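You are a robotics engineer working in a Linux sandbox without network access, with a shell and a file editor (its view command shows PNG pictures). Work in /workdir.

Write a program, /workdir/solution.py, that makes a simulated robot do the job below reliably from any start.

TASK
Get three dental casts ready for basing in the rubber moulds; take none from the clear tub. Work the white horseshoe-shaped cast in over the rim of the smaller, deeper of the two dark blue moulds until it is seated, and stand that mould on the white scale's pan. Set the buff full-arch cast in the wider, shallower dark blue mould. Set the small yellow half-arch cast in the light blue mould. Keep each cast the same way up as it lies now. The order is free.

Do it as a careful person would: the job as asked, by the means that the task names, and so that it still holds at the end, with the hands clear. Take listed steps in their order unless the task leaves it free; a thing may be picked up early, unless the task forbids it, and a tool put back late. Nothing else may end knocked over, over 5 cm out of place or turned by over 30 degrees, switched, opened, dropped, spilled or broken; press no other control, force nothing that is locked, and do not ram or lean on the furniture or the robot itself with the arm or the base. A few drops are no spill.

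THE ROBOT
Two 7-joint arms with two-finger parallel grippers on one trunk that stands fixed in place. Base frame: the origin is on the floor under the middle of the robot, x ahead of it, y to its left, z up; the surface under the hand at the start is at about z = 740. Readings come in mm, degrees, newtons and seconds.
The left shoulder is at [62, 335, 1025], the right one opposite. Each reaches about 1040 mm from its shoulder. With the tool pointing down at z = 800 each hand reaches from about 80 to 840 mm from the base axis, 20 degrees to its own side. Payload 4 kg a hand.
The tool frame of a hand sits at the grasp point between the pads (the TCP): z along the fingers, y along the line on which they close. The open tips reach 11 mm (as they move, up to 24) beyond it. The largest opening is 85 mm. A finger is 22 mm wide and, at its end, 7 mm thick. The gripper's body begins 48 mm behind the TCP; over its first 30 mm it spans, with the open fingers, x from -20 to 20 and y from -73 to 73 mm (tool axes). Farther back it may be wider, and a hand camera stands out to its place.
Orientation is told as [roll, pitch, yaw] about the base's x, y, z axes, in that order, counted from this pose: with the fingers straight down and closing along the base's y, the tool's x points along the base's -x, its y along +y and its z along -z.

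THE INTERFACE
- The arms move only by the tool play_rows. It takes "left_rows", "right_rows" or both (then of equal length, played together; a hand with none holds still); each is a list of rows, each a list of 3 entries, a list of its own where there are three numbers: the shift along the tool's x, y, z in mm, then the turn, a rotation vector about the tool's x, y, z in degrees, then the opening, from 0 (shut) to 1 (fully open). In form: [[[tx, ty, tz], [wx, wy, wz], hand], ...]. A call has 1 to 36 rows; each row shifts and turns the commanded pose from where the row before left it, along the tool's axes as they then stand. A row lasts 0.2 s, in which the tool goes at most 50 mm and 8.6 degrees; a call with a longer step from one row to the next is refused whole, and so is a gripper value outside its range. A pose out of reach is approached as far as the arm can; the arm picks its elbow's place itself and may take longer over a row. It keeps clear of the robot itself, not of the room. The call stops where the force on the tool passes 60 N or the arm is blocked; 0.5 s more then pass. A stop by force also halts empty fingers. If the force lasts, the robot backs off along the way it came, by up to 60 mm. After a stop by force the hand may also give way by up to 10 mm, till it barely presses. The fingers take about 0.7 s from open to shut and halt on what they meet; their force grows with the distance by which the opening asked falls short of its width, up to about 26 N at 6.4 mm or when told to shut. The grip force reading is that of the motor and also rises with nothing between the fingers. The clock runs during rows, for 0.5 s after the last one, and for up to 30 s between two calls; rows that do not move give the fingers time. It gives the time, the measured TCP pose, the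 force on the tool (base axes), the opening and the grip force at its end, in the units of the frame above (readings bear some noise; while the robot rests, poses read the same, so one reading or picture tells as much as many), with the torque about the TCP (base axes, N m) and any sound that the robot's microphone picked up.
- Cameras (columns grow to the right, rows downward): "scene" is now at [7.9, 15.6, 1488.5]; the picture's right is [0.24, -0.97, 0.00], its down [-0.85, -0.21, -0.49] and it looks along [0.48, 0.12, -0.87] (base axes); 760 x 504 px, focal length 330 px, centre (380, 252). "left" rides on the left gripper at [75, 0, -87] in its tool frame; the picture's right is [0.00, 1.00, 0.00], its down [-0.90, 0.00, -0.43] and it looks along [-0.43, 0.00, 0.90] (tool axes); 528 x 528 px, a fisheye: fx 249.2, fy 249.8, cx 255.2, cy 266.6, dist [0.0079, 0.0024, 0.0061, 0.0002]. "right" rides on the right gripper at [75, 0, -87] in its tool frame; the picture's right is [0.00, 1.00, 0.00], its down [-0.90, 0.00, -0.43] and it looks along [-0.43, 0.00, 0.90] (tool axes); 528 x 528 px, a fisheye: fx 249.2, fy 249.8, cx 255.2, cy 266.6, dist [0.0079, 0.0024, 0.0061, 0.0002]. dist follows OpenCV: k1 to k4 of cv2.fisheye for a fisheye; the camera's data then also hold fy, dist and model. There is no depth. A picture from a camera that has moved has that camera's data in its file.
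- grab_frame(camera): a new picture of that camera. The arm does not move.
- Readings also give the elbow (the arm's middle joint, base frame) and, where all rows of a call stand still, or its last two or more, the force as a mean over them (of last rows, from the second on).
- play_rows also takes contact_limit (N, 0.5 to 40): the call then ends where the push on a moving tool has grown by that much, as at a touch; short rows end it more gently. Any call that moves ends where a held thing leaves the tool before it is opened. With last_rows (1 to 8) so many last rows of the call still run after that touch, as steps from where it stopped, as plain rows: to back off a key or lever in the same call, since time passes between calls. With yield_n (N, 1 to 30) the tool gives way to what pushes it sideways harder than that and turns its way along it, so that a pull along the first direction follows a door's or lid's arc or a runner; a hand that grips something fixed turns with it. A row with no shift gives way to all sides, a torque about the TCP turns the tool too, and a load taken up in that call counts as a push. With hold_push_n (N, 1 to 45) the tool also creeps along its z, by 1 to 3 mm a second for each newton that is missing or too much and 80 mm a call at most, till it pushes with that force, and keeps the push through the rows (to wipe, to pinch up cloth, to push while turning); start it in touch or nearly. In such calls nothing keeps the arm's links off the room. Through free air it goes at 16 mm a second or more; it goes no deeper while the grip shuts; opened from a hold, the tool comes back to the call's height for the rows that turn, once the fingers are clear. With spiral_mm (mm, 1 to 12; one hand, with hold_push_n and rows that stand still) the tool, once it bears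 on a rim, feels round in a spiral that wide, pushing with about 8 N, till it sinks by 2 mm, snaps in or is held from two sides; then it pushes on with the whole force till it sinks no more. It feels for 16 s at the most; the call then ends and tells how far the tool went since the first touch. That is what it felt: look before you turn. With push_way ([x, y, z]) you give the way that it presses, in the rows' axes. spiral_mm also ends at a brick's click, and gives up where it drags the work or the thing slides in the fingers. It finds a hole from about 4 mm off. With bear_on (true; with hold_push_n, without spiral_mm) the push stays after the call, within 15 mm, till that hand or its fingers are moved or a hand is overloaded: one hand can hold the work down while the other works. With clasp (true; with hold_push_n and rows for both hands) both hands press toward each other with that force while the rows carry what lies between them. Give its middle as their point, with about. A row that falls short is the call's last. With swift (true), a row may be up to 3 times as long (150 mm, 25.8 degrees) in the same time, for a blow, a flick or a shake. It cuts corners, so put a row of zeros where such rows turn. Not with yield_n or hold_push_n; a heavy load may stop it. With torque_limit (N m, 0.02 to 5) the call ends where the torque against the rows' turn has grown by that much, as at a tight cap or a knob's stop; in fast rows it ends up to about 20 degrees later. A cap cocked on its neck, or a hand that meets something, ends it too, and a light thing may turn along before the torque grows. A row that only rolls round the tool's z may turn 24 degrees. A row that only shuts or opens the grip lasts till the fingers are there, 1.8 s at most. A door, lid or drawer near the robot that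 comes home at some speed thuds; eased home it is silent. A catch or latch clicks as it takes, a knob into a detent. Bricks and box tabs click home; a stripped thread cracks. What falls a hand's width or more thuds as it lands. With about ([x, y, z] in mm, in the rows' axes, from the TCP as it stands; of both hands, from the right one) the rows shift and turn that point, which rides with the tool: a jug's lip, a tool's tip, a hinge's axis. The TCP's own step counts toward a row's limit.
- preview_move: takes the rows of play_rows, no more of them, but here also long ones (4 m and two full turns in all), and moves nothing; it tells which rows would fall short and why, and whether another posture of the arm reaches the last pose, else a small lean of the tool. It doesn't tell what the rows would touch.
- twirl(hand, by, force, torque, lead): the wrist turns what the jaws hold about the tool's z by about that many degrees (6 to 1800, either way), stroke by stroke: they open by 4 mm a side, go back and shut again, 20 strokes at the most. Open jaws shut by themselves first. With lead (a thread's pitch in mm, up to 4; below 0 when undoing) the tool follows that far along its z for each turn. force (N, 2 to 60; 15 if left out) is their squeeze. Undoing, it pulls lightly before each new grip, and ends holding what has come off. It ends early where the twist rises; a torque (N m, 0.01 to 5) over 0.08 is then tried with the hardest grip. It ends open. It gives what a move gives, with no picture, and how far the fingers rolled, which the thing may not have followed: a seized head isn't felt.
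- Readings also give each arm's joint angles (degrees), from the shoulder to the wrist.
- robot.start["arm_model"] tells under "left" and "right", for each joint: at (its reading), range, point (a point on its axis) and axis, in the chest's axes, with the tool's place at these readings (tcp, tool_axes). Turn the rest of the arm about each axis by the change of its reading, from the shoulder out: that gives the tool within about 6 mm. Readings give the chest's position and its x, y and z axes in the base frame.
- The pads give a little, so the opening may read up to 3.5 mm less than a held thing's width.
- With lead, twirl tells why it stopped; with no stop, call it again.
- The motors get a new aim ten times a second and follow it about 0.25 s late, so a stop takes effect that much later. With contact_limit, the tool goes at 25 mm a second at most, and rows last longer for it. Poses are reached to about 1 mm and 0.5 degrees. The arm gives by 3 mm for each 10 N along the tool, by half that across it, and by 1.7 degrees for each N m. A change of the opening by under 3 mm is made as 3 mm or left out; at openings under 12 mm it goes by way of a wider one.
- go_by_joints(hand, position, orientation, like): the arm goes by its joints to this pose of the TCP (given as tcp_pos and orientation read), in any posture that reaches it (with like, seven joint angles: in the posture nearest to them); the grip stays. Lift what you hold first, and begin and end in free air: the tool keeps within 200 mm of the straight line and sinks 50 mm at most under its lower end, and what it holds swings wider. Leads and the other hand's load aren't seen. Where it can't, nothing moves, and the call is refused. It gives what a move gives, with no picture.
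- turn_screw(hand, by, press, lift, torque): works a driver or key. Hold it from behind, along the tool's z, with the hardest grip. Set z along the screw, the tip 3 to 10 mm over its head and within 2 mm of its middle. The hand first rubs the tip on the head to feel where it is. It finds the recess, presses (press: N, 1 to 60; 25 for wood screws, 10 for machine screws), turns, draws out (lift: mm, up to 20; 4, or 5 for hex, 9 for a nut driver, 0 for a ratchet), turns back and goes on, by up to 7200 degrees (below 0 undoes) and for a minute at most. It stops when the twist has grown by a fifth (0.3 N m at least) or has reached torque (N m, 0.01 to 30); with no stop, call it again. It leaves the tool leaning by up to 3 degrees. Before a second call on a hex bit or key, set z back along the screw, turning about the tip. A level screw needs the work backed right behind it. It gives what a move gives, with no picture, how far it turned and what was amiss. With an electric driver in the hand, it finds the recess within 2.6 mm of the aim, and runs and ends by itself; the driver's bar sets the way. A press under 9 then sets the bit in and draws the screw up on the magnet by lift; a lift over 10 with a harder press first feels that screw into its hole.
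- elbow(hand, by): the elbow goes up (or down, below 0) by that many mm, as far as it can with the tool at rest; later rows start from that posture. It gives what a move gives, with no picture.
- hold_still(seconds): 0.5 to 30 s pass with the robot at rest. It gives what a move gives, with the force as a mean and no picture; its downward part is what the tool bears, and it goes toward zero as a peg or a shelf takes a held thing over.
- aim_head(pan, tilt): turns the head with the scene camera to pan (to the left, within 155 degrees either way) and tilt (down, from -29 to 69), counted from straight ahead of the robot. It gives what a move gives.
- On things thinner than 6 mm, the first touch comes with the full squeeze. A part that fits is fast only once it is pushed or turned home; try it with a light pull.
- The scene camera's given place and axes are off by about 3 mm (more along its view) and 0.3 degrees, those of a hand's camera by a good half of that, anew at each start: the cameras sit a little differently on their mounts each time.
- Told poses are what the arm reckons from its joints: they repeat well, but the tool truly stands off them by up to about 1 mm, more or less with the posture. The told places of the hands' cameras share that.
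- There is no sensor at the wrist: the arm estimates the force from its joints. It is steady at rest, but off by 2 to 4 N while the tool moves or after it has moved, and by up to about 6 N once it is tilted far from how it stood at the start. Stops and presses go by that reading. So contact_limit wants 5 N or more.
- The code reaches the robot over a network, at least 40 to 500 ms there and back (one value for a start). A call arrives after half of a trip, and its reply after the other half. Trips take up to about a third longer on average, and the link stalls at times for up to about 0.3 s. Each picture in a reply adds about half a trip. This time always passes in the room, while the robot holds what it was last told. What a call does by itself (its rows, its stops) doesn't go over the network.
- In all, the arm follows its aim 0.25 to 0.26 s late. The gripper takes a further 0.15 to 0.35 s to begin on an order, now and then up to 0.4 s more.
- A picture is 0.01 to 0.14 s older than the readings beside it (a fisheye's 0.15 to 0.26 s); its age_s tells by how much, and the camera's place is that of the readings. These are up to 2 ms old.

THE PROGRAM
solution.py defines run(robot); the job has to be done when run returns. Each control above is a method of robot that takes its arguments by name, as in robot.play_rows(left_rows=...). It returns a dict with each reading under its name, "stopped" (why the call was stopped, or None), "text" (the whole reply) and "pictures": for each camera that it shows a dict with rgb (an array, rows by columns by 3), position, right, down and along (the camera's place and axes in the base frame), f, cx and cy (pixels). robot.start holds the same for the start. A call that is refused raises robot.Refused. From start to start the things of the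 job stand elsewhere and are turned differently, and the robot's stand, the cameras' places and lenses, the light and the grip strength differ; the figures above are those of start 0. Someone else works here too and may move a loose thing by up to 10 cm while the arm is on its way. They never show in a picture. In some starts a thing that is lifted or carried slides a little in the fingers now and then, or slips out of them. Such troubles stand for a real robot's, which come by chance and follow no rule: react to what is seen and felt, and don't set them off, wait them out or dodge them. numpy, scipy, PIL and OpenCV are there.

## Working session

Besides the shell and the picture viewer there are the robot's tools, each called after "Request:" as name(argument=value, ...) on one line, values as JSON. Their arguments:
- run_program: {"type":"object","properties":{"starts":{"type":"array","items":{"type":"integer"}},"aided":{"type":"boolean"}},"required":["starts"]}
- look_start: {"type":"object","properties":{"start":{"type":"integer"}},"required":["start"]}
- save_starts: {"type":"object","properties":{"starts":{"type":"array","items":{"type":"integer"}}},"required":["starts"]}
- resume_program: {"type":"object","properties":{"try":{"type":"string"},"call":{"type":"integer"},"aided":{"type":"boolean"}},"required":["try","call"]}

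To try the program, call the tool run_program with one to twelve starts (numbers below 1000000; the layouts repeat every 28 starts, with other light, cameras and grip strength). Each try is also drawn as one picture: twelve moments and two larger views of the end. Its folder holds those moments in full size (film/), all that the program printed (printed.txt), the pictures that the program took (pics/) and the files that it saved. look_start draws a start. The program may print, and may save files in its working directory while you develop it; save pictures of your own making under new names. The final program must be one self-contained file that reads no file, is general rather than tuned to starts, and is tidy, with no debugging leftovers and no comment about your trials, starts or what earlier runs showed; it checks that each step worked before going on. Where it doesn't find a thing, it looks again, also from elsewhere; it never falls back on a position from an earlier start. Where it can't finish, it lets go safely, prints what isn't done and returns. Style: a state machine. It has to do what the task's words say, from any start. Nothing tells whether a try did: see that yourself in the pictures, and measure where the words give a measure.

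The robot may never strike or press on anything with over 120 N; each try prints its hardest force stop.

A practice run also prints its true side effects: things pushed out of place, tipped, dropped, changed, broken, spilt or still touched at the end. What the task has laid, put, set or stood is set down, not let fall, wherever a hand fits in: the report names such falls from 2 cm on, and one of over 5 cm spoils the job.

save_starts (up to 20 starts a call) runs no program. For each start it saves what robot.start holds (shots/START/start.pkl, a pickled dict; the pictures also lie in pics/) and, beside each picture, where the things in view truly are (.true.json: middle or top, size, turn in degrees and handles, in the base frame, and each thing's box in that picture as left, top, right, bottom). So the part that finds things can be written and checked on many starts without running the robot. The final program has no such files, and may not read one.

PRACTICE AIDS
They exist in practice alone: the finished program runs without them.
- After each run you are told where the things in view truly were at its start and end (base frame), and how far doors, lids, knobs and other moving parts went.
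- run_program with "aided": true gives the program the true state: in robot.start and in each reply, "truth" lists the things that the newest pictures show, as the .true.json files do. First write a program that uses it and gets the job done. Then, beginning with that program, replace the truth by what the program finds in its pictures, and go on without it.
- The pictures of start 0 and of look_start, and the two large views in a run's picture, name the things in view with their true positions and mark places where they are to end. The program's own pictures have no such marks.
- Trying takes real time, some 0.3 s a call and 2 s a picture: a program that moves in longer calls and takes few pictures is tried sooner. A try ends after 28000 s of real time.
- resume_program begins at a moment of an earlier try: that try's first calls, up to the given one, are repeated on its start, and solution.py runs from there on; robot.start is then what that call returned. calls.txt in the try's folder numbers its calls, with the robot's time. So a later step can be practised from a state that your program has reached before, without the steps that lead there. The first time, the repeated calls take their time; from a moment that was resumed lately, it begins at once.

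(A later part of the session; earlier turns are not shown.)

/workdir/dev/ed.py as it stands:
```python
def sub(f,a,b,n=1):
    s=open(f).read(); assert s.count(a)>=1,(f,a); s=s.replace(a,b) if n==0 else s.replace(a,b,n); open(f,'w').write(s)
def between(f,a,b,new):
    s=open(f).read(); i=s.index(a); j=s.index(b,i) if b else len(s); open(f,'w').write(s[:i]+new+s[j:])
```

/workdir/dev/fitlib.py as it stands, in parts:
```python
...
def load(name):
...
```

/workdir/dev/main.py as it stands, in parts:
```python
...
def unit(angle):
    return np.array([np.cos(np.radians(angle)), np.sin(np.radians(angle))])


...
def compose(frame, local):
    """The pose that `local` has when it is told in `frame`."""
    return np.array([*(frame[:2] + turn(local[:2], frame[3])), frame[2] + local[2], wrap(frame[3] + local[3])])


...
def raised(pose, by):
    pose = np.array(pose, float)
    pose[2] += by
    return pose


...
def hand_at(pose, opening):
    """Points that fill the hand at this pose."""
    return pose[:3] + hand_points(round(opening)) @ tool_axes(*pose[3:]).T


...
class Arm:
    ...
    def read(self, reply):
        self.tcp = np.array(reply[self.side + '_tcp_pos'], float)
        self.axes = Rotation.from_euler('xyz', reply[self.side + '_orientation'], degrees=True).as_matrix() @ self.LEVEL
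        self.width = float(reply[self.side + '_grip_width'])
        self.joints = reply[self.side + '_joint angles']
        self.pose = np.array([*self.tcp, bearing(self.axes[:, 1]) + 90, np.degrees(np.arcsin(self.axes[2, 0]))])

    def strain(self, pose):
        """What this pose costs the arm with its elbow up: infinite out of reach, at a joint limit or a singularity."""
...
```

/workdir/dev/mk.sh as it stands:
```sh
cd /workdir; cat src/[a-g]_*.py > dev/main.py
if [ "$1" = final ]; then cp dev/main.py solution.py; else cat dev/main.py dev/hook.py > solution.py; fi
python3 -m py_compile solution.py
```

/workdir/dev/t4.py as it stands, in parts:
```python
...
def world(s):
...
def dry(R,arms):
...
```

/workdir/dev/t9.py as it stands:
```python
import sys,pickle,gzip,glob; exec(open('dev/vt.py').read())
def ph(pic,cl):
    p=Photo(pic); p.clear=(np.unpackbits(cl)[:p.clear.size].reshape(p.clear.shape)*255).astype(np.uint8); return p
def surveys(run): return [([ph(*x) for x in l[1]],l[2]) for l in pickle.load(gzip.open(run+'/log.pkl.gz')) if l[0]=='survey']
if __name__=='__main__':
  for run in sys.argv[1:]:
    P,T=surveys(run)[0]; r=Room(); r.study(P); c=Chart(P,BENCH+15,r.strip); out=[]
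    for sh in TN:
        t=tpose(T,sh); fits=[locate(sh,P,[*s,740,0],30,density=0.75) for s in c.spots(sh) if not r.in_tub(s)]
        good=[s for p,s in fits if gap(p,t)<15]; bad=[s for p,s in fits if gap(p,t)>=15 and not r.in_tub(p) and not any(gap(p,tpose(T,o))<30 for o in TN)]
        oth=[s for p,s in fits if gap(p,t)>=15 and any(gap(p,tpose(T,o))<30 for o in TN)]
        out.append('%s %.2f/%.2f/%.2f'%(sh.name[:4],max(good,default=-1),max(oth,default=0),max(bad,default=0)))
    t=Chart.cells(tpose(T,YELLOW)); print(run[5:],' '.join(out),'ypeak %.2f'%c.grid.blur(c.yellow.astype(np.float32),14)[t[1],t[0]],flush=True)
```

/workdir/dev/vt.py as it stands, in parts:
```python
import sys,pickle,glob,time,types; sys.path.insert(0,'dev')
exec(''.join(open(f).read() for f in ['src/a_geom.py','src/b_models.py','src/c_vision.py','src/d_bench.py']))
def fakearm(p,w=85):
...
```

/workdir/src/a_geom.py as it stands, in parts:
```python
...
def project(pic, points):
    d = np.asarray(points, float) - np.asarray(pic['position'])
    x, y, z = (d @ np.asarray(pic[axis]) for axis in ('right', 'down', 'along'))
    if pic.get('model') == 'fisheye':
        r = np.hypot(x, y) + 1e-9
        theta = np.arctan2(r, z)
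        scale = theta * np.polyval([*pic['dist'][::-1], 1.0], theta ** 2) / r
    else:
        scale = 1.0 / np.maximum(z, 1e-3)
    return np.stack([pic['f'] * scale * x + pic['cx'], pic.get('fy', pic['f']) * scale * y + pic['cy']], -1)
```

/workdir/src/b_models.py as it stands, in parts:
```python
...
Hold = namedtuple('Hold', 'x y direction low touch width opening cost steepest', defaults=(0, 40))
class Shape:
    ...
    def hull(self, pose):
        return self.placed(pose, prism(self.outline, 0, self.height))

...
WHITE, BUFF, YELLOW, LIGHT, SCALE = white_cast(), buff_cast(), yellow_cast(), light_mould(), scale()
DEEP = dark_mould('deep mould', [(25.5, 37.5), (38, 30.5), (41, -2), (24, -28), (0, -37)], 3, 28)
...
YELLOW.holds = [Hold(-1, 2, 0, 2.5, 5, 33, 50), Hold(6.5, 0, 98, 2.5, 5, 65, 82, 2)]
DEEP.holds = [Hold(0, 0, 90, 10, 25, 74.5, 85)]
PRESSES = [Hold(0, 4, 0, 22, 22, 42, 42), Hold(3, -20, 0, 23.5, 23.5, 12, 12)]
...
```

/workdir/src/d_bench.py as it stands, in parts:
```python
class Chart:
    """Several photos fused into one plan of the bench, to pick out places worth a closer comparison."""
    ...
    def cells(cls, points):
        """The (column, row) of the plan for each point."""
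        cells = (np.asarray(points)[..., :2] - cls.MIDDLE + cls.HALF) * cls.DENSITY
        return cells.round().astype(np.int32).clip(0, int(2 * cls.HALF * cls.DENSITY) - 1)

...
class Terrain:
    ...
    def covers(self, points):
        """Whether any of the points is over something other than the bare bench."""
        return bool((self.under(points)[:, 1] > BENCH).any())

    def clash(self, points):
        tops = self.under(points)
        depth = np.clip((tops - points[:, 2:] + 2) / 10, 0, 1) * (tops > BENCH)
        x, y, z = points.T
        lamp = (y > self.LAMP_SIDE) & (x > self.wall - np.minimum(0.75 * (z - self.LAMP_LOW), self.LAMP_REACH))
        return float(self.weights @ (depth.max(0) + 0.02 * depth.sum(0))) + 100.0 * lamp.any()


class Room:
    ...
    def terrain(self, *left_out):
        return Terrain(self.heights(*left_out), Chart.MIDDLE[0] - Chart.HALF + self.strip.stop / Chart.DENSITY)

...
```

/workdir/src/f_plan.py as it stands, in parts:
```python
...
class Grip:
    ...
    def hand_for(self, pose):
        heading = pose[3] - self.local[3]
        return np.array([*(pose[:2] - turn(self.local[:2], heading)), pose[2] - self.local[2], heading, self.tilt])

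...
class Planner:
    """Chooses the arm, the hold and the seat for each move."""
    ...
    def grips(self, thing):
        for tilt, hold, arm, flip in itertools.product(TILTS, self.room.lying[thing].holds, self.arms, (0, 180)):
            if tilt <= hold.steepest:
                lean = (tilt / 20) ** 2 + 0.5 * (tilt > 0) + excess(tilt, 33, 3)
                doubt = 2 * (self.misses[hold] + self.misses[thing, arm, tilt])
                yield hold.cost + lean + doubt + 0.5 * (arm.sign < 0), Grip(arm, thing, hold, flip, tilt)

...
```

```bash
cd /workdir && ls runs/026_start130 && cat runs/026_start130/log.txt | cut -c1-170 | head -120
```

```text
calls.txt
film
film.png
log.pkl.gz
log.txt
pics
printed.txt
solution.py
survey 2 t 15
    study whit:[463, 348, 740, 138] buff:[605, 359, 740, 6] yell:[418, 207, 740, 176] deep:[521, 201, 740, 87] wide:[803, -76, 740, 145] ligh:[411, 59, 740, -91] scal:[45
    plan yellow cast yellow cast: left tilt 0 dir 0/2 cost 2.5 -> light blue mould [409.0, 64.0, 744.0, -22.0] cpu 0.0
approach 17 t 36
    see 20 yellow cast  [418.1, 204.4, 740.0, 175.5] 0.61 
grasp 20 t 52 w 50.4 j [-2, 34, -29, 116, 28, 36, 47]
    feel 9 left -0.03 F [0.4, 0.3, -0.4] w 50.4 
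    shut 32.8 38.2
    see 24 yellow cast  [420.6, 204.2, 740.0, 175.8] 0.49 
carry 25 t 59 w 32.8 j [-2, 35, -30, 116, 28, 36, 48]
    see 27 yellow cast HAND [373.2, -31.6, 782.3, -23.5] 0.51 
    see 27 light blue mould  [408.2, 59.8, 740.0, -90.7] 0.74 
lower 27 t 65
    see 29 yellow cast HAND [405.1, 63.4, 783.1, -21.8] 0.51 
    see 29 light blue mould  [408.5, 60.9, 740.0, -90.1] 0.68 
    feel 7 left -0.33 F [-0.2, 0.5, 0.2] w 32.8 
verify 33 t 74 w 41.2 j [49, 34, 19, 107, -16, 42, -89]
    see 34 light blue mould  [409.4, 61.3, 740.0, -90.7] 0.74 
    see 34 yellow cast  [404.6, 66.0, 744.0, -19.5] 0.6 
    plan buff cast buff cast: left tilt 30 dir -14/14 cost 3.9 -> wide mould [802.0, -78.0, 744.0, -125.0] cpu 0.1
approach 34 t 74
    see 37 buff cast  [601.3, 357.8, 740.0, 6.0] 0.54 
grasp 37 t 80 w 80.4 j [36, 53, 37, 86, 2, 49, -94]
    feel 9 left 0.04 F [-0.4, 1.2, 1.3] w 80.4 
    shut 59.6 38.3
    see 41 buff cast  [599.3, 358.9, 740.0, 5.1] 0.57 
carry 42 t 87 w 59.6 j [36, 52, 36, 86, 3, 49, -95]
    route clash 0.0 via [576.7, 108.2, 839.6, 17.2, 30.1] goal [790.9, 18.2, 820.0, -47.6, 30.0]
   STOP 43 stopped in row 20 (left hand): the held thing left the tool; the commanded pose is now the
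  !! Setback('the left arm was stopped: stopped in row 20 (left hand): the held thing left the tool; the commanded pose is now the measured one')
recover 43 t 91 w 46.4 j [2, 68, -47, 51, 38, 45, 12]
survey 45 t 94
  !! leaning buff cast [824.4, -44.7, 740.0, 57.7] 
    study whit:[464, 346, 740, 138] buff:[824, -45, 740, 58] yell:[408, 63, 744, -20] deep:[521, 200, 740, 88] wide:[803, -78, 740, 146] ligh:[413, 58, 740, -91] scal:[45
    plan buff cast buff cast: right tilt 25 dir 55/23 cost 17.8 -> None [600.0, 40.0, 740.0, 0.0] cpu 0.3
    plan white cast white cast: left tilt 0 dir 0/14 cost 1.9 -> deep mould [519.0, 200.0, 743.0, 88.0] cpu 0.0
approach 61 t 118
    see 64 white cast  [461.1, 347.7, 740.0, 138.0] 0.49 
grasp 64 t 131 w 80.0 j [-17, 33, -22, 114, 20, 37, -66]
    feel 9 left -0.1 F [0.3, 0.5, 0.4] w 80.0 
    shut 61.2 38.5
    see 68 white cast  [460.3, 349.0, 740.0, 137.5] 0.44 
carry 69 t 138 w 60.0 j [-18, 33, -23, 114, 20, 37, -66]
    see 71 white cast HAND [448.6, 203.9, 784.0, 92.6] 0.14 
    see 71 deep mould  [520.4, 202.1, 740.0, 88.0] 0.71 
lower 71 t 141
    see 73 white cast HAND [519.3, 202.7, 780.1, 88.1] 0.41 
    see 73 deep mould  [520.0, 202.1, 740.0, 87.0] 0.61 
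    feel 7 left -0.3 F [-0.5, 0.2, -1.0] w 60.0 
verify 77 t 150 w 68.8 j [-7, 41, -36, 99, 30, 50, -40]
    see 78 deep mould  [521.1, 201.9, 740.0, 87.3] 0.67 
    see 78 deep mould  [521.0, 202.0, 740.0, 88.0] 0.67 
    see 78 white cast  [517.2, 202.0, 743.0, 88.1] 0.49 
press 78 t 150
    feel 10 left 9.99 F [-1.0, 0.8, 0.4] w 42.0 touch
    feel 10 left 8.61 F [-0.2, 0.3, 0.8] w 12.0 touch
    plan buff cast buff cast: right tilt 25 dir 55/23 cost 17.8 -> None [600.0, 40.0, 740.0, 0.0] cpu 0.3
    plan deep mould deep mould: left tilt 0 dir 90/10 cost 0.3 -> scale [561.0, -149.0, 758.0, 91.0] cpu 0.0
approach 87 t 164
    see 90 deep mould  [521.2, 198.0, 740.0, 86.9] 0.65 
grasp 90 t 171 w 85.2 j [-16, 53, -54, 97, 50, 58, 36]
    feel 9 left 0.77 F [-0.3, 0.4, 0.8] w 85.2 
    shut 74.4 38.8
    see 94 deep mould  [523.2, 198.5, 740.0, 88.4] 0.57 
carry 95 t 178 w 74.4 j [-16, 53, -55, 97, 50, 58, 36]
    see 97 deep mould HAND [559.6, -148.4, 783.1, 87.9] 0.68 
    see 97 scale  [456.8, -150.9, 740.0, -88.9] 0.46 
lower 97 t 181
    feel 7 left 19.47 F [-0.7, 1.1, 1.3] w 74.4 touch
verify 101 t 188 w 82.8 j [33, 71, -48, 35, 45, 84, 32]
    see 102 scale  [456.6, -151.4, 740.0, -88.9] 0.45 
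    see 102 deep mould  [561.5, -149.6, 758.0, 90.0] 0.58 
    plan buff cast buff cast: right tilt 25 dir 55/23 cost 17.8 -> None [560.0, 100.0, 740.0, 0.0] cpu 0.3
approach 102 t 188
    route clash 7.71 via [580.7, -257.2, 948.9, -1.8, 12.6] goal [821.7, -43.9, 828.4, 382.7, 25.0]
    see 106 wide mould  [802.5, -77.8, 740.0, 147.2] 0.52 
grasp 106 t 199 w 85.2 j [19, 65, -3, 42, 2, 48, 2]
    feel 9 left -0.1 F [-0.5, -0.9, -0.6] w 85.2 
    shut 29.6 39.0
    see 112 wide mould  [798.6, -79.9, 740.0, 169.3] 0.36 
    see 112 wide mould  [802.3, -74.8, 785.0, 128.5] 0.23 
carry 112 t 207 w 28.8 j [19, 65, -4, 43, 2, 47, 3]
    route clash 7.68 via [689.5, 29.6, 829.4, -5.6, 25.0] goal [559.5, 103.0, 830.7, -35.1, 25.0]
lower 114 t 210
    feel 7 left 34.61 F [-0.6, 0.1, 1.1] w 28.8 touch
refind 118 t 217
    see 119 buff cast  [579.2, 80.9, 740.0, -113.6] 0.23 
  !! Setback('the buff cast is not where the hand left it')
recover 119 t 217 w 68.0 j [64, 60, 30, 58, -1, 63, -83]
survey 120 t 219
    study whit:[557, -148, 761, 90] buff:none yell:[408, 63, 744, -21] deep:[561, -148, 758, 89] wide:[803, -76, 740, 146] ligh:[412, 58, 740, -92] scal:[456, -151, 740, 
survey 136 t 244
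    study whit:[557, -148, 761, 90] buff:none yell:[407, 63, 744, -20] deep:[561, -148, 758, 90] wide:[803, -77, 740, 146] ligh:[412, 58, 740, -91] scal:[455, -151, 740, 
survey 151 t 271
    study whit:[557, -148, 761, 89] buff:none yell:[407, 63, 744, -20] deep:[561, -148, 758, 89] wide:[803, -78, 740, 146] ligh:[412, 58, 740, -91] scal:[455, -151, 740, 
survey 166 t 298
    study whit:[556, -148, 761, 90] buff:none yell:[407, 62, 744, -21] deep:[560, -148, 758, 89] wide:[803, -77, 740, 146] ligh:[412, 57, 740, -92] scal:[455, -151, 740, 
survey 181 t 327
    study whit:[557, -148, 761, 91] buff:none yell:[407, 63, 744, -20] deep:[560, -148, 758, 91] wide:[803, -77, 740, 146] ligh:[412, 58, 740, -91] scal:[455, -151, 740, 
finish 196 t 355
```

```bash
cd /workdir && grep -v "see " runs/026_start132/log.txt | cut -c1-190
```

```text
survey 2 t 16
    study whit:[621, 304, 740, 128] buff:[446, 278, 740, 113] yell:[565, 78, 740, -150] deep:[738, 224, 740, -103] wide:[737, -34, 740, 92] ligh:[387, -171, 740, 64] scal:[505, -200, 740, -9
    plan yellow cast yellow cast: left tilt 0 dir 0/2 cost 1.3 -> light blue mould [387.0, -177.0, 744.0, 133.0] cpu 0.0
approach 17 t 42
    plan yellow cast yellow cast: left tilt 0 dir 0/2 cost 1.7 -> light blue mould [387.0, -177.0, 744.0, 133.0] cpu 0.0
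grasp 23 t 61 w 50.4 j [14, 51, -24, 78, 23, 56, 25]
    feel 9 left -0.33 F [0.3, -0.6, 2.7] w 50.4 
    shut 32.8 33.0
carry 28 t 70 w 32.8 j [14, 50, -23, 78, 21, 56, 22]
lower 30 t 73
    feel 7 left -0.43 F [-0.1, -0.3, 2.0] w 32.8 
verify 36 t 84 w 41.2 j [41, 57, -38, 66, 34, 67, 54]
    plan buff cast buff cast: right tilt 10 dir 22/13 cost 3.2 -> wide mould [730.0, -39.0, 744.0, 122.0] cpu 0.0
approach 37 t 84
grasp 41 t 98 w 74.3 j [52, 62, -16, 48, 18, 62, -22]
    feel 9 left -0.2 F [0.5, 0.3, 2.1] w 74.1 
    shut 50.8 32.6
carry 46 t 107 w 50.8 j [53, 62, -15, 48, 18, 62, -22]
lower 48 t 111
    feel 7 left -1.19 F [0.6, -0.4, 1.6] w 49.1 
verify 54 t 122 w 60.1 j [15, 67, -23, 38, 17, 70, 28]
    plan white cast white cast: left tilt 10 dir 0/14 cost 4.4 -> deep mould [740.0, 224.0, 743.0, -103.0] cpu 0.0
approach 55 t 122
grasp 59 t 136 w 80.4 j [-16, 56, -33, 69, 21, 69, 127]
    feel 9 left 0.28 F [-1.1, -0.6, 2.3] w 80.4 
    shut 60.8 32.9
carry 64 t 144 w 60.8 j [-16, 56, -33, 69, 21, 69, 127]
   STOP 65 stopped in row 10 (left hand): the held thing left the tool; the commanded pose is now the
  !! Setback('the left arm was stopped: stopped in row 10 (left hand): the held thing left the tool; the commanded pose is now the measured one')
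recover 65 t 147 w 2.8 j [-11, 49, -20, 79, 7, 52, 75]
survey 67 t 150
    study whit:[624, 272, 740, 170] buff:[731, -36, 744, 119] yell:[387, -176, 744, 143] deep:[738, 226, 740, -104] wide:[738, -34, 740, 92] ligh:[387, -171, 740, 64] scal:[503, -201, 740, -
    plan white cast white cast: left tilt 18 dir 0/14 cost 5.1 -> deep mould [740.0, 226.0, 743.0, -104.0] cpu 0.0
approach 83 t 178
grasp 86 t 194 w 79.9 j [-14, 52, -21, 74, -1, 59, 101]
    feel 9 left 0.07 F [-0.6, -1.4, 1.3] w 79.9 
    shut 60.1 33.0
carry 91 t 202 w 60.1 j [-14, 52, -22, 74, 0, 59, 101]
   STOP 92 stopped in row 11 (left hand): the held thing left the tool; the commanded pose is now the
  !! Setback('the left arm was stopped: stopped in row 11 (left hand): the held thing left the tool; the commanded pose is now the measured one')
recover 92 t 205 w 0.0 j [0, 42, -3, 93, -16, 31, 46]
survey 94 t 208
    study whit:[673, 227, 740, -90] buff:[730, -35, 744, 119] yell:[387, -175, 744, 143] deep:[737, 223, 740, -103] wide:[737, -33, 740, 92] ligh:[387, -171, 740, 64] scal:[504, -199, 740, -
    plan white cast white cast: left tilt 10 dir 0/14 cost 8.4 -> deep mould [739.0, 223.0, 743.0, -103.0] cpu 0.0
approach 110 t 237
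grasp 113 t 250 w 80.8 j [16, 49, 12, 75, -10, 47, -3]
    feel 9 left 0.58 F [0.1, -0.4, 2.6] w 80.8 
    shut 60.3 32.8
carry 118 t 259 w 60.3 j [16, 48, 12, 77, -10, 45, -3]
  !! Setback('this grip cannot set the white cast in place')
recover 120 t 260 w 60.3 j [12, 45, 7, 85, -9, 41, 13]
    feel 7 left 12.3 F [0.6, 1.3, 2.5] w 60.3 touch
survey 125 t 273
    study whit:[674, 227, 740, -90] buff:[730, -37, 744, 119] yell:[387, -176, 744, 144] deep:[809, 213, 740, -99] wide:[737, -35, 740, 92] ligh:[387, -171, 740, 65] scal:[505, -199, 740, -9
    plan white cast white cast: left tilt 25 dir 0/14 cost 16.6 -> deep mould [810.0, 212.0, 743.0, -99.0] cpu 0.5
approach 141 t 303
grasp 144 t 317 w 80.4 j [19, 44, 12, 94, -10, 18, -3]
    feel 9 left -0.57 F [2.1, 0.5, 1.8] w 80.4 
    shut 59.6 33.1
carry 149 t 325 w 59.6 j [19, 43, 12, 95, -10, 18, -4]
lower 151 t 327
carry 153 t 330 w 59.6 j [13, 58, 8, 60, -8, 37, 1]
lower 155 t 332
carry 157 t 335 w 59.6 j [14, 59, 10, 61, -10, 36, 0]
lower 159 t 338
    feel 7 left 0.84 F [-0.7, -0.6, 0.3] w 59.6 
verify 165 t 348 w 69.6 j [14, 56, 10, 60, -9, 38, 0]
press 166 t 348
    feel 10 left 9.43 F [0.0, -1.1, 2.7] w 42.4 touch
    feel 10 left 7.27 F [-2.1, 1.5, 7.2] w 11.6 
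    plan deep mould none
survey 175 t 366
    study whit:[811, 215, 743, -101] buff:[731, -36, 744, 119] yell:[387, -175, 744, 143] deep:[811, 215, 740, -100] wide:[738, -34, 740, 92] ligh:[387, -171, 740, 64] scal:[502, -201, 740, 
    plan deep mould none
survey 191 t 394
    study whit:[810, 213, 743, -102] buff:[730, -35, 744, 119] yell:[387, -175, 744, 143] deep:[810, 213, 740, -100] wide:[737, -33, 740, 92] ligh:[387, -171, 740, 65] scal:[504, -199, 740, 
    plan deep mould none
survey 206 t 426
    study whit:[809, 214, 743, -101] buff:[731, -35, 744, 118] yell:[387, -176, 744, 144] deep:[809, 213, 740, -100] wide:[738, -33, 740, 91] ligh:[387, -171, 740, 65] scal:[502, -201, 740, 
    plan deep mould none
survey 221 t 459
    study whit:[811, 215, 743, -101] buff:[730, -36, 744, 118] yell:[387, -176, 744, 143] deep:[811, 214, 740, -100] wide:[737, -34, 740, 91] ligh:[387, -171, 740, 64] scal:[503, -201, 740, 
    plan deep mould none
survey 236 t 492
    study whit:[810, 213, 743, -101] buff:[730, -35, 744, 119] yell:[387, -175, 744, 144] deep:[809, 213, 740, -100] wide:[737, -32, 740, 92] ligh:[387, -171, 740, 65] scal:[504, -199, 740, 
    plan deep mould none
finish 251 t 524
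```

View /workdir/runs/026_start130/film.png

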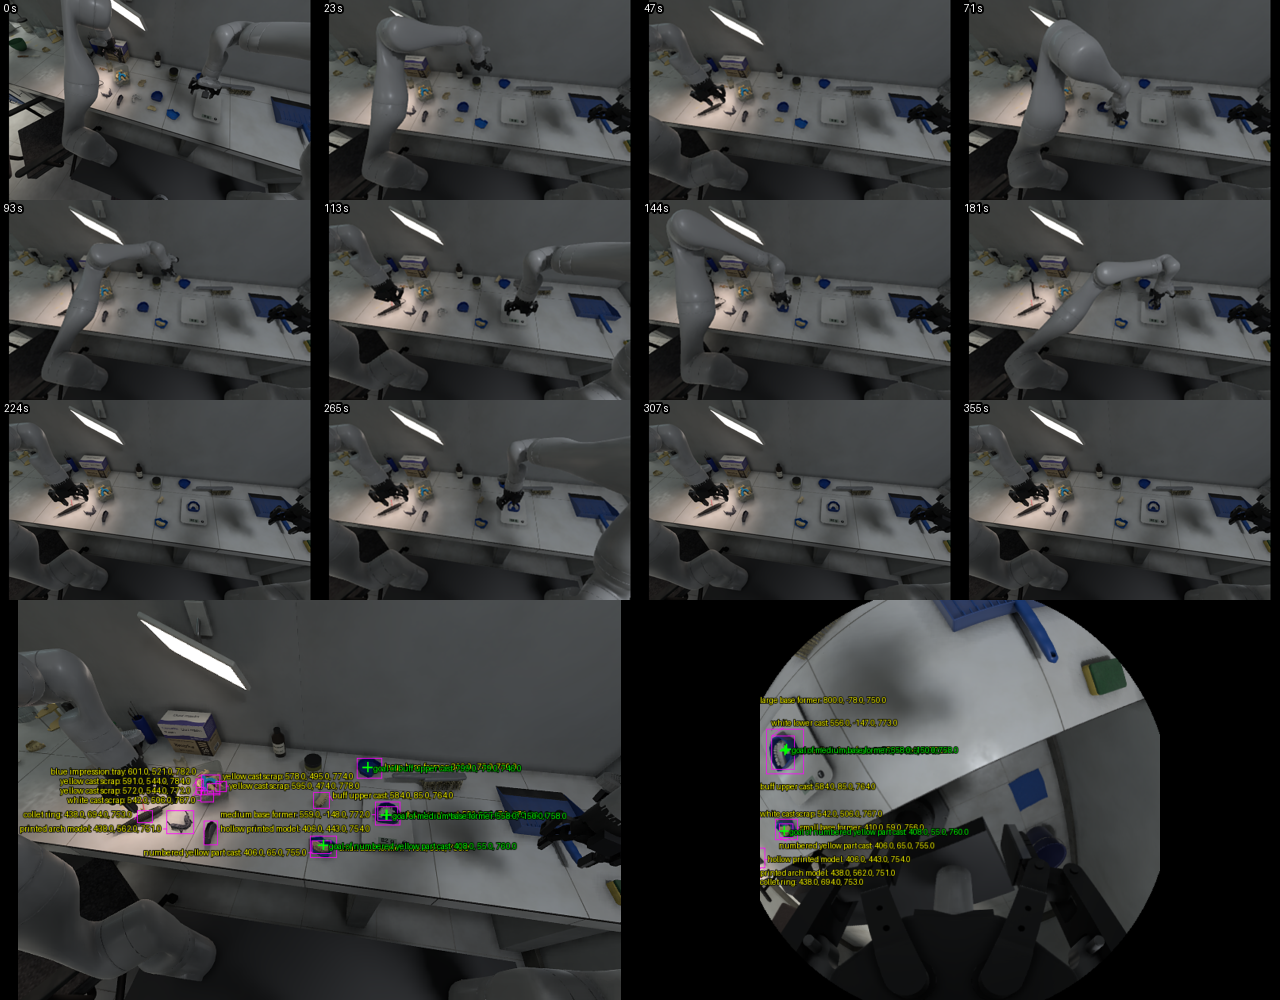

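```bash
cd /workdir && ls runs/026_start130/pics | tr '\n' ' ' | cut -c1-1500; cat dev/t20.py; sed -n 40,46p runs/026_start130/calls.txt | cut -c1-200
```

```text
000_left.json 000_left.png 000_right.json 000_right.png 000_scene.json 000_scene.png 006_scene.json 006_scene.png 007_left.json 007_left.png 009_left.json 009_left.png 011_left.json 011_left.png 014_left.json 014_left.png 018_right.json 018_right.png 020_right.json 020_right.png 026_left.json 026_left.png 032_left.json 032_left.png 036_left.json 036_left.png 038_left.json 038_left.png 044_left.json 044_left.png 048_left.json 048_left.png 053_left.json 053_left.png 063_scene.json 063_scene.png 064_left.json 064_left.png 066_left.json 066_left.png 068_left.json 068_left.png 071_left.json 071_left.png 075_right.json 075_right.png 077_right.json 077_right.png 082_left.json 082_left.png 087_left.json 087_left.png 090_left.json 090_left.png 092_left.json 092_left.png 098_left.json 098_left.png 113_left.json 113_left.png 117_left.json 117_left.png 121_left.json 121_left.png 126_left.json 126_left.png 131_right.json 131_right.png 136_right.json 136_right.png 138_right.json 138_right.png 140_right.json 140_right.png 146_right.json 146_right.png 150_scene.json 150_scene.png 151_left.json 151_left.png 153_left.json 153_left.png 155_left.json 155_left.png 157_left.json 157_left.png 161_right.json 161_right.png 163_right.json 163_right.png 167_scene.json 167_scene.png 168_left.json 168_left.png 170_left.json 170_left.png 172_left.json 172_left.png 174_left.json 174_left.png 178_right.json 178_right.png 180_right.json 180_right.png 183_scene.json 183_scene.png 184_left.json 184_left.png 18
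# t20.py run name z x y ... -> raw crops of logged fits whose pose matches (x,y)
exec(open('dev/t9.py').read().split("if __name__")[0])
ims=[]
for a in sys.argv[1:]:
    run,name,x,y=a.split(':'); L=[l for l in pickle.load(gzip.open('runs/'+run+'/log.pkl.gz')) if l[0]=='fit' and l[1].startswith(name)]
    l=min(L,key=lambda l:gap(l[5],[float(x),float(y)])); sh=[s for s in TN if s.name==l[1]][0]
    pic=l[2]; c=project(pic,l[5][None,:3]+[0,0,15])[0].round().astype(int); im=cv2.copyMakeBorder(pic['rgb'],200,200,200,200,0)[c[1]+70:c[1]+330,c[0]+70:c[0]+330,::-1]
    im=cv2.resize((255*(im/255.)**0.7).astype(np.uint8),None,fx=2,fy=2,interpolation=cv2.INTER_CUBIC)
    for q in project(pic,sh.placed(l[5],at_height(sh.outline,sh.rim or 7))): cv2.circle(im,tuple(((q-c+130)*2).round().astype(int).tolist()),2,(0,0,255),-1)
    cv2.putText(im,'%s %.2f'%(name,l[6]),(3,18),0,0.6,(0,255,255),1); ims.append(im)
cv2.imwrite('view/a.png',np.hstack(ims))
40 85.0 s play_rows
41 85.0 s grab_frame
42 86.7 s play_rows
43 91.2 s play_rows
44 92.8 s play_rows
45 93.6 s play_rows
46 98.2 s play_rows
```

```bash
cd /workdir && cat > dev/crop.py <<'EOF'
# crop.py run pic:x:y[:z[:half]] ... -> crops of saved pictures around a base-frame point
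import sys,json,numpy as np,cv2
exec(open('src/a_geom.py').read())
run=sys.argv[1]; ims=[]
for a in sys.argv[2:]:
    n,*v=a.split(':'); v=[float(x) for x in v]+[755,90][len(v)-2:]
    pic=json.load(open(f'runs/{run}/pics/{n}.json')); im=cv2.imread(f'runs/{run}/pics/{n}.png')
    if 'position' not in pic: pic=[x for x in pic.values() if isinstance(x,dict)][0]
    c=project(pic,np.array([v[:3]]))[0].round().astype(int); h=int(v[3])
    im=cv2.copyMakeBorder(im,400,400,400,400,0)[c[1]+400-h:c[1]+400+h,c[0]+400-h:c[0]+400+h]
    im=cv2.resize((255*(im/255.)**0.7).astype(np.uint8),(420,420),interpolation=cv2.INTER_CUBIC); cv2.putText(im,n,(3,18),0,0.6,(0,255,255),1); ims.append(im)
while len(ims)%3 and len(ims)>3: ims.append(np.zeros_like(ims[0]))
cv2.imwrite('view/a.png',np.vstack([np.hstack(ims[i:i+3]) for i in range(0,len(ims),3)]))
EOF
cat runs/026_start130/pics/131_right.json | head -c 600; python3 dev/crop.py 026_start130 071_left:810:-60:755:60 077_right:810:-60:755:60 131_right:810:-60:755:130 136_right:810:-60:755:160 140_right:560:100:800:160 146_right:584:85:755:130
```

```text
{"position": [849.8, -30.9, 939.6], "right": [0.387, -0.9221, 0.0015], "down": [-0.922, -0.387, 0.0073], "along": [-0.0062, -0.0041, -1.0], "f": 249.2, "cx": 255.2, "cy": 266.6, "fy": 249.8, "dist": [0.0079, 0.0024, 0.0061, 0.0002], "model": "fisheye", "age_s": 0.185}
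```

View /workdir/view/a.png

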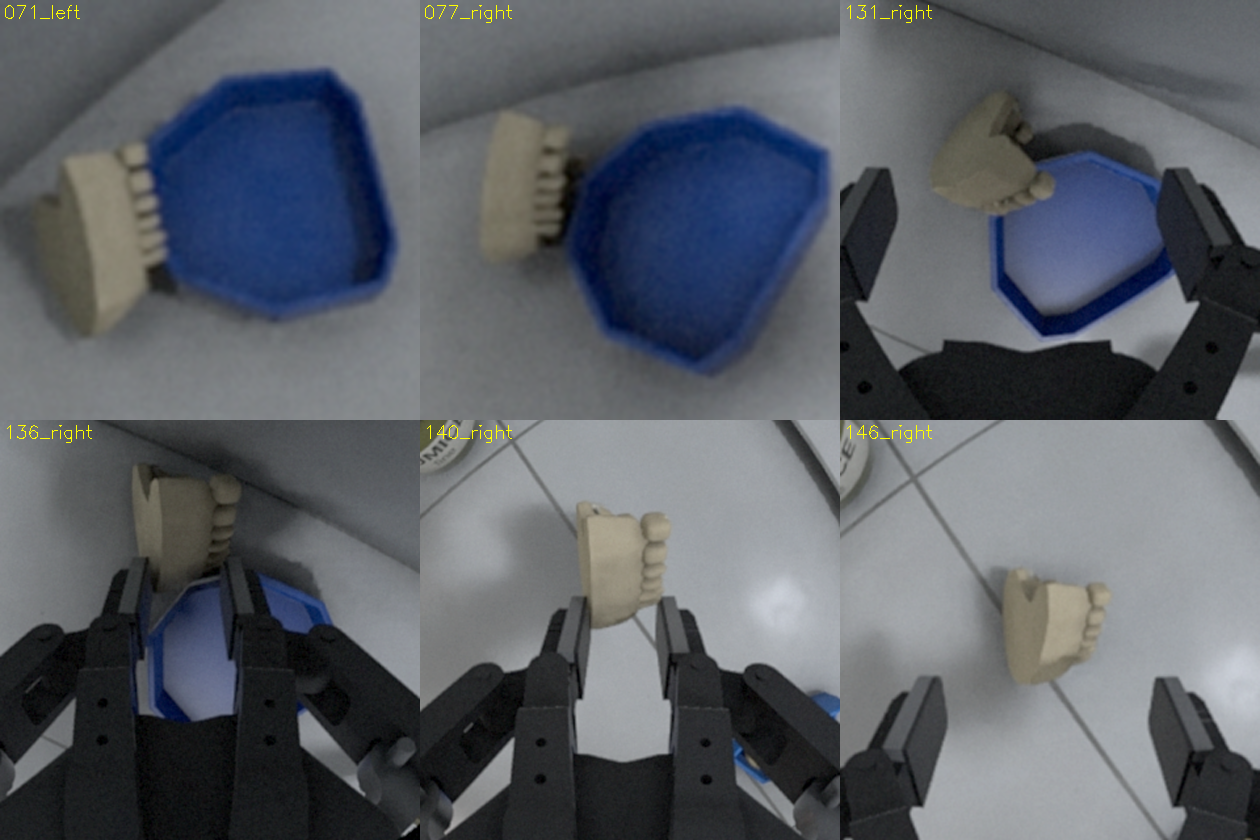

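```bash
cd /workdir && cat dev/t4.py; cat dev/sab.py; cat dev/t9.py | head -30; ls shots | head -50 | tr '\n' ' '; ls runs | tr '\n' ' '; ls data 2>/dev/null | head
```

```text
import sys,pickle,glob,time,types,json
exec(open('dev/main.py').read())
TN={WHITE:'white lower cast',BUFF:'buff upper cast',YELLOW:'numbered yellow part cast',DEEP:'medium base former',WIDE:'large base former',LIGHT:'small base former',SCALE:'kitchen scale pan'}
def world(s):
    d=pickle.load(open(f'shots/{s}/start.pkl','rb')); T={}
    for c in ['scene','left','right']:
        for t in json.load(open(f'shots/{s}/pics/000_{c}.true.json'))['things']: T.setdefault(t['name'],t)
    R=Room(); pan=np.array(T[TN[SCALE]]['top'][:2])
    for sh in TN: t=T[TN[sh]]; R.poses[sh]=np.array([*(pan+turn([0,-104],-90)),740,-90]) if sh is SCALE else np.array([*t['centre'][:2],740,t['yaw']],float)
    R.clutter=np.zeros((520,520),np.float32); R.tub=pan+[60,666]; R.strip=slice(Chart.cells(pan-[252,0])[0],Chart.cells(pan+[318,0])[0]); R.clutter[:,R.strip.stop:]=1000
    for o,r,h in (((182,290),35,90),((277,450),28,135),((60,666),88,70),((-152,593),25,45)): cv2.circle(R.clutter,Chart.cells(pan+o).tolist(),r//2,h,-1)
    rob=types.SimpleNamespace(start=d); return R,[Arm(rob,'left'),Arm(rob,'right')]
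def dry(R,arms):
    out=[]
    for task in TASKS:
        for i in range(4):
            if R.in_place(task): break
            t=time.time(); m=Planner(R,arms).plan(task)
            if not m: out.append(task.thing.name[:1]+':NONE'); break
            out.append('%s:%s%d/%d=%.0f%s'%(m.grip.thing.name[:1],m.grip.arm.side[0].upper(),m.grip.tilt,m.grip.hold.direction,m.cost,'' if m.target else '~(%.0fs)'%(time.time()-t)))
            R.shift(m.grip.thing,m.seat)
    return ' '.join(out)
if __name__=='__main__':
    for s in range(28): print(s,dry(*world(s)),flush=True)
# usage: python3 dev/sab.py "{start:[(thing,dx,dy,dyaw,dtilt),...]}"  -> solution.py with deliberate drops
import sys,json
S=eval(sys.argv[1],{k:k for k in 'WHITE BUFF YELLOW DEEP'.split()}); K={}
for s,v in S.items():
    import pickle; d=pickle.load(open(f'shots/{s%28}/start.pkl','rb'))
    T={t['name']:t for c in ['scene','left','right'] for t in json.load(open(f'shots/{s%28}/pics/000_{c}.true.json'))['things']}
    K[tuple(T['white lower cast']['centre'][:2])]=v
open('solution.py','w').write(open('dev/main.py').read()+open('dev/hook.py').read()+'''
_K=%r; _SAB=[]; _lower=Job.lower; _run=run; _YH=list(YELLOW.holds)
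def _sab(self):
    g=self.grip
    for s in _SAB:
        if globals()[s[0]] is g.thing and self.move.target:
            _SAB.remove(s); YELLOW.holds=_YH
            h=raised(g.hand_for(compose(self.move.seat,[s[1],s[2],0,s[3]])),BENCH+HOVER-self.move.seat[2]); h[4]+=s[4]
            self.arm.go(raised(self.arm.pose,5),h,step=20); self.arm.set_opening(self.arm.width+14); self.grip=None; _p('  !! SABOTAGE',s)
            raise Setback('let go on purpose')
    return _lower(self)
Job.lower=_sab
def run(robot):
    w=[t for t in robot.start['truth'] if t['name']=='white lower cast'][0]['centre']
    _SAB[:]=_K[min(_K,key=lambda k:gap(k,w))]
    if any(s[0]=='YELLOW' and s[4] for s in _SAB): YELLOW.holds=_YH[1:]
    _run(robot)
'''%K)
import sys,pickle,gzip,glob; exec(open('dev/vt.py').read())
def ph(pic,cl):
    p=Photo(pic); p.clear=(np.unpackbits(cl)[:p.clear.size].reshape(p.clear.shape)*255).astype(np.uint8); return p
def surveys(run): return [([ph(*x) for x in l[1]],l[2]) for l in pickle.load(gzip.open(run+'/log.pkl.gz')) if l[0]=='survey']
if __name__=='__main__':
  for run in sys.argv[1:]:
    P,T=surveys(run)[0]; r=Room(); r.study(P); c=Chart(P,BENCH+15,r.strip); out=[]
    for sh in TN:
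        t=tpose(T,sh); fits=[locate(sh,P,[*s,740,0],30,density=0.75) for s in c.spots(sh) if not r.in_tub(s)]
        good=[s for p,s in fits if gap(p,t)<15]; bad=[s for p,s in fits if gap(p,t)>=15 and not r.in_tub(p) and not any(gap(p,tpose(T,o))<30 for o in TN)]
        oth=[s for p,s in fits if gap(p,t)>=15 and any(gap(p,tpose(T,o))<30 for o in TN)]
        out.append('%s %.2f/%.2f/%.2f'%(sh.name[:4],max(good,default=-1),max(oth,default=0),max(bad,default=0)))
    t=Chart.cells(tpose(T,YELLOW)); print(run[5:],' '.join(out),'ypeak %.2f'%c.grid.blur(c.yellow.astype(np.float32),14)[t[1],t[0]],flush=True)
0 1 10 11 12 13 14 15 16 17 18 19 2 20 21 22 23 24 25 26 27 3 4 5 6 7 8 9 003_start0 004_start1 004_start12 004_start16 005_start12 006_start0 007_start2 008_start13 008_start25 009_start13 009_start25 009_start26 009_start3 010_start0 010_start2 011_start1 011_start13 011_start15 011_start17 011_start24 011_start26 012_start13 013_start13 014_start13 015_start13 016_start13 017_start17 018_start15 019_start0 019_start13 019_start15 019_start24 019_start3 019_start4 020_start10 020_start17 020_start19 020_start23 020_start24 020_start26 020_start4 020_start5 020_start6 021_start0 022_start0 022_start12 022_start16 022_start7 023_start0 023_start12 023_start16 023_start7 024_start0 024_start12 024_start16 024_start7 025_start0 025_start2 025_start21 025_start9 026_start128 026_start129 026_start130 026_start131 026_start132 026_start133 026_start134 026_start135 
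```

```bash
cd /workdir && cat > dev/t22.py <<'EOF'
# planner coverage after the mover has shifted a thing outward
exec(open('dev/t4.py').read().split("if __name__")[0])
which=[globals()[n] for n in sys.argv[1].split(',')]; rng=np.random.default_rng(1); n=bad=0
for s in range(int(sys.argv[2]),28,int(sys.argv[3])):
  for sh in which:
    for k in range(2):
        R,arms=world(s)
        for _ in range(30):
            p=R.poses[sh]+[*(rng.uniform(60,100)*unit(rng.uniform(-70,70)+180*(k and R.poses[sh][0]<480))),0,rng.uniform(-10,10)]
            if not R.terrain(sh).covers(sh.hull(p)) and Chart.cells(p)[0]>R.strip.start+25: break
        else: continue
        R.poses[sh]=p; n+=1; o=dry(R,arms)
        if 'NONE' in o or any(float(x.split('=')[1].split('~')[0])>40 for x in o.split() if '=' in x): bad+=1; print(s,sh.name,p.round().tolist(),'wall',R.strip.stop*2+120,o,flush=True)
print(bad,'of',n)
EOF
(timeout 550 python3 dev/t22.py DEEP 0 2 > /tmp/a.txt &  timeout 550 python3 dev/t22.py DEEP 1 2 > /tmp/b.txt; wait); cat /tmp/a.txt /tmp/b.txt
```

```text
20 deep mould [817.0, 183.0, 740.0, -104.0] wall 926 y:L0/0=1 b:R10/22=3 w:L18/0=60 d:NONE
20 deep mould [806.0, 205.0, 740.0, -103.0] wall 926 y:L0/0=1 b:R10/22=3 w:L0/0=10~(1s) w:L25/0=4 d:NONE
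2 of 24
13 deep mould [633.0, 173.0, 740.0, 153.0] wall 876 y:L10/0=5 b:L30/22=55 w:L0/0=1 d:L10/90=1
13 deep mould [637.0, 163.0, 740.0, 150.0] wall 876 y:L10/0=5 b:L30/22=55 w:L0/0=1 d:L10/90=1
2 of 25
```

```bash
cd /workdir && cat > /tmp/e2.py <<'EOF'
exec(open('dev/ed.py').read())
sub('src/b_models.py',"DEEP.holds = [Hold(0, 0, 90, 10, 25, 74.5, 85)]","""DEEP.holds = [Hold(0, 0, 90, 10, 25, 74.5, 85), Hold(8, 2, 69, 10, 25, 78.5, 85, 5),
              Hold(-8, 2, 111, 10, 25, 78.5, 85, 5), Hold(0, 3, 0, 10, 25, 82, 85, 12)]""")
EOF
python3 /tmp/e2.py; sh dev/mk.sh; cat > /tmp/t.py <<'EOF'
exec(open('dev/t4.py').read().split("if __name__")[0])
for p in ([809,213,740,-99],[817,183,740,-104],[830,200,740,-90],[840,120,740,-90]):
    R,arms=world(20); R.poses[DEEP]=np.array(p,float); print(p,dry(R,arms),flush=True)
    R.poses[DEEP]=np.array(p,float); R.poses[WHITE]=compose(R.poses[DEEP],[0,1.8,3,0]); print('   loaded',dry(R,arms),flush=True)
EOF
python3 /tmp/t.py
```

```text
[809, 213, 740, -99] y:L0/0=1 b:R10/22=3 w:L0/0=11~(1s) w:L25/0=5 d:L25/0=14
   loaded d:L25/0=14
[817, 183, 740, -104] y:L0/0=1 b:R10/22=3 w:L18/0=60 d:L35/69=80
   loaded d:L35/69=80
[830, 200, 740, -90] y:L0/0=1 b:R10/22=3 w:L0/0=19~(1s) w:L25/0=13 d:L25/0=23
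   loaded d:L25/0=23
[840, 120, 740, -90] y:L0/0=1 b:R10/22=3 w:L0/0=68~(1s) w:L25/0=62 d:L18/0=109
   loaded d:L18/0=109
```

```bash
cd /workdir && cat > /tmp/t.py <<'EOF'
exec(open('dev/t4.py').read().split("if __name__")[0])
R,arms=world(20); R.poses[DEEP]=np.array([809,213,740,-99.]); R.poses[WHITE]=compose(R.poses[DEEP],[0,1.8,3,0]); P=Planner(R,arms); T=R.terrain(DEEP); o=[]
for c,g in P.grips(DEEP):
    h=g.hand_for(R.poses[DEEP]); s=max(g.arm.strain(h),g.arm.strain(raised(h,45)))
    if s<np.inf: o.append((round(c+s+T.clash(hand_at(h,85)),1),g.arm.side,g.hold.direction,g.tilt,round(h[3]),round(s,1),round(T.clash(hand_at(h,85)),1)))
for x in sorted(o)[:14]: print(x)
print(R.poses[SCALE])
EOF
python3 /tmp/t.py; python3 dev/crop.py 026_start132 $(ls runs/026_start132/pics/*left.png | tail -4 | sed 's/.*\///;s/.png/:809:213:755:150/')
```

```text
(np.float64(14.1), 'left', 0, 25, -9, np.float64(0.0), np.float64(0.0))
(np.float64(14.2), 'left', 0, 18, -9, 0.0, np.float64(0.8))
(np.float64(17.6), 'left', 0, 30, -9, np.float64(2.9), np.float64(0.0))
(np.float64(19.3), 'left', 69, 30, 60, np.float64(3.9), np.float64(7.7))
(np.float64(61.2), 'left', 69, 35, 60, np.float64(2.8), np.float64(49.4))
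(np.float64(67.8), 'left', 69, 40, 60, np.float64(2.1), np.float64(50.7))
(np.float64(116.0), 'left', 0, 10, -9, np.float64(1.7), np.float64(101.6))
(np.float64(141.7), 'left', 111, 40, 282, np.float64(2.3), np.float64(124.5))
(np.float64(239.0), 'left', 111, 35, 282, np.float64(3.0), np.float64(227.0))
(np.float64(243.5), 'left', 111, 30, 282, np.float64(4.1), np.float64(231.7))
[ 504. -200.  740.  -90.]
```

View /workdir/view/a.png

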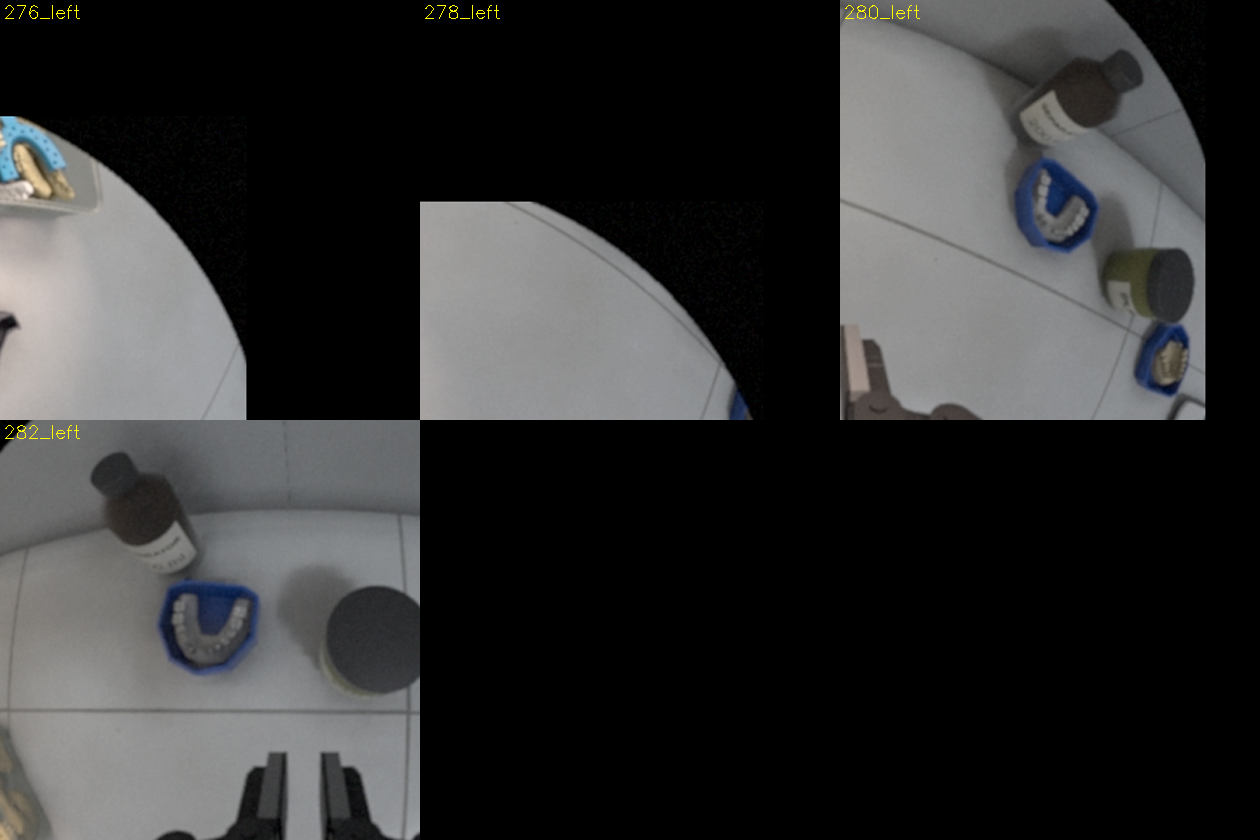

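Request:
resume_program(try="026_start132", call=174)

```text
start 132: the program ran to its end; ended at 501 s after 66 calls; force stops 0; side effects: none; picture: runs/027_start132/film.png
truly, at the start (base frame, mm): white lower cast middle [620.0, 305.0, 752.0], turned 128.0 degrees; medium base former middle [738.0, 223.0, 754.0], turned -104.0 degrees; kitchen scale pan top [608.0, -200.0, 758.0], turned -90.0 degrees; buff upper cast middle [446.0, 279.0, 754.0], turned 112.0 degrees; large base former middle [737.0, -33.0, 750.0], turned 92.0 degrees; numbered yellow part cast middle [563.0, 77.0, 751.0], turned -150.0 degrees; small base former middle [386.0, -173.0, 756.0], turned 65.0 degrees; kitchen scale tare button middle [504.0, -255.0, 759.0], slid to -0.0 (shut 0.0, open 2.0); yellow cast scrap middle [645.0, 424.0, 778.0], turned -130.0 degrees; kitchen scale middle [590.0, -200.0, 749.0], turned -90.0 degrees; white cast scrap middle [592.0, 456.0, 767.0], turned -66.0 degrees; yellow cast scrap middle [628.0, 445.0, 774.0], turned -121.0 degrees; hollow printed model middle [456.0, 393.0, 754.0], turned -90.0 degrees; blue impression tray middle [651.0, 471.0, 782.0], turned 139.0 degrees; yellow upper cast middle [635.0, 433.0, 757.0], turned 33.0 degrees; buff cast scrap middle [624.0, 467.0, 765.0], turned -144.0 degrees
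truly, at the end (base frame, mm): white lower cast middle [602.0, -198.0, 773.0], turned -163.0 degrees; medium base former middle [602.0, -198.0, 772.0], turned -164.0 degrees; kitchen scale pan top [608.0, -200.0, 758.0], turned -90.0 degrees; buff upper cast middle [731.0, -36.0, 758.0], turned 121.0 degrees; large base former middle [737.0, -33.0, 750.0], turned 92.0 degrees; numbered yellow part cast middle [385.0, -179.0, 755.0], turned 141.0 degrees; small base former middle [386.0, -173.0, 756.0], turned 65.0 degrees; hollow printed model middle [456.0, 393.0, 754.0], turned -90.0 degrees; printed arch model middle [488.0, 512.0, 751.0], turned -90.0 degrees; collet ring middle [488.0, 644.0, 753.0], turned to 0.0 degrees (shut 0.0, open 60.0); handpiece middle [484.0, 648.0, 753.0], turned 53.0 degrees; white cast scrap middle [592.0, 456.0, 767.0], turned -66.0 degrees; kitchen scale tare button middle [504.0, -255.0, 759.0], slid to -0.0 (shut 0.0, open 2.0); yellow cast scrap middle [622.0, 494.0, 772.0], turned -146.0 degrees; yellow cast scrap middle [628.0, 445.0, 774.0], turned -121.0 degrees; buff cast scrap middle [624.0, 467.0, 765.0], turned -144.0 degrees
truly, parts that move: kitchen scale tare button slides from 0 (shut) to 2 (open) mm: -0 at the start, -0 to -0 on the way, -0 at the end; collet ring turns from 0 (shut) to 60 (open) degrees: 0 at the start, 0 to 0 on the way, 0 at the end
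Done: the three casts are in their moulds, and the deep mould stands on the scale.
```

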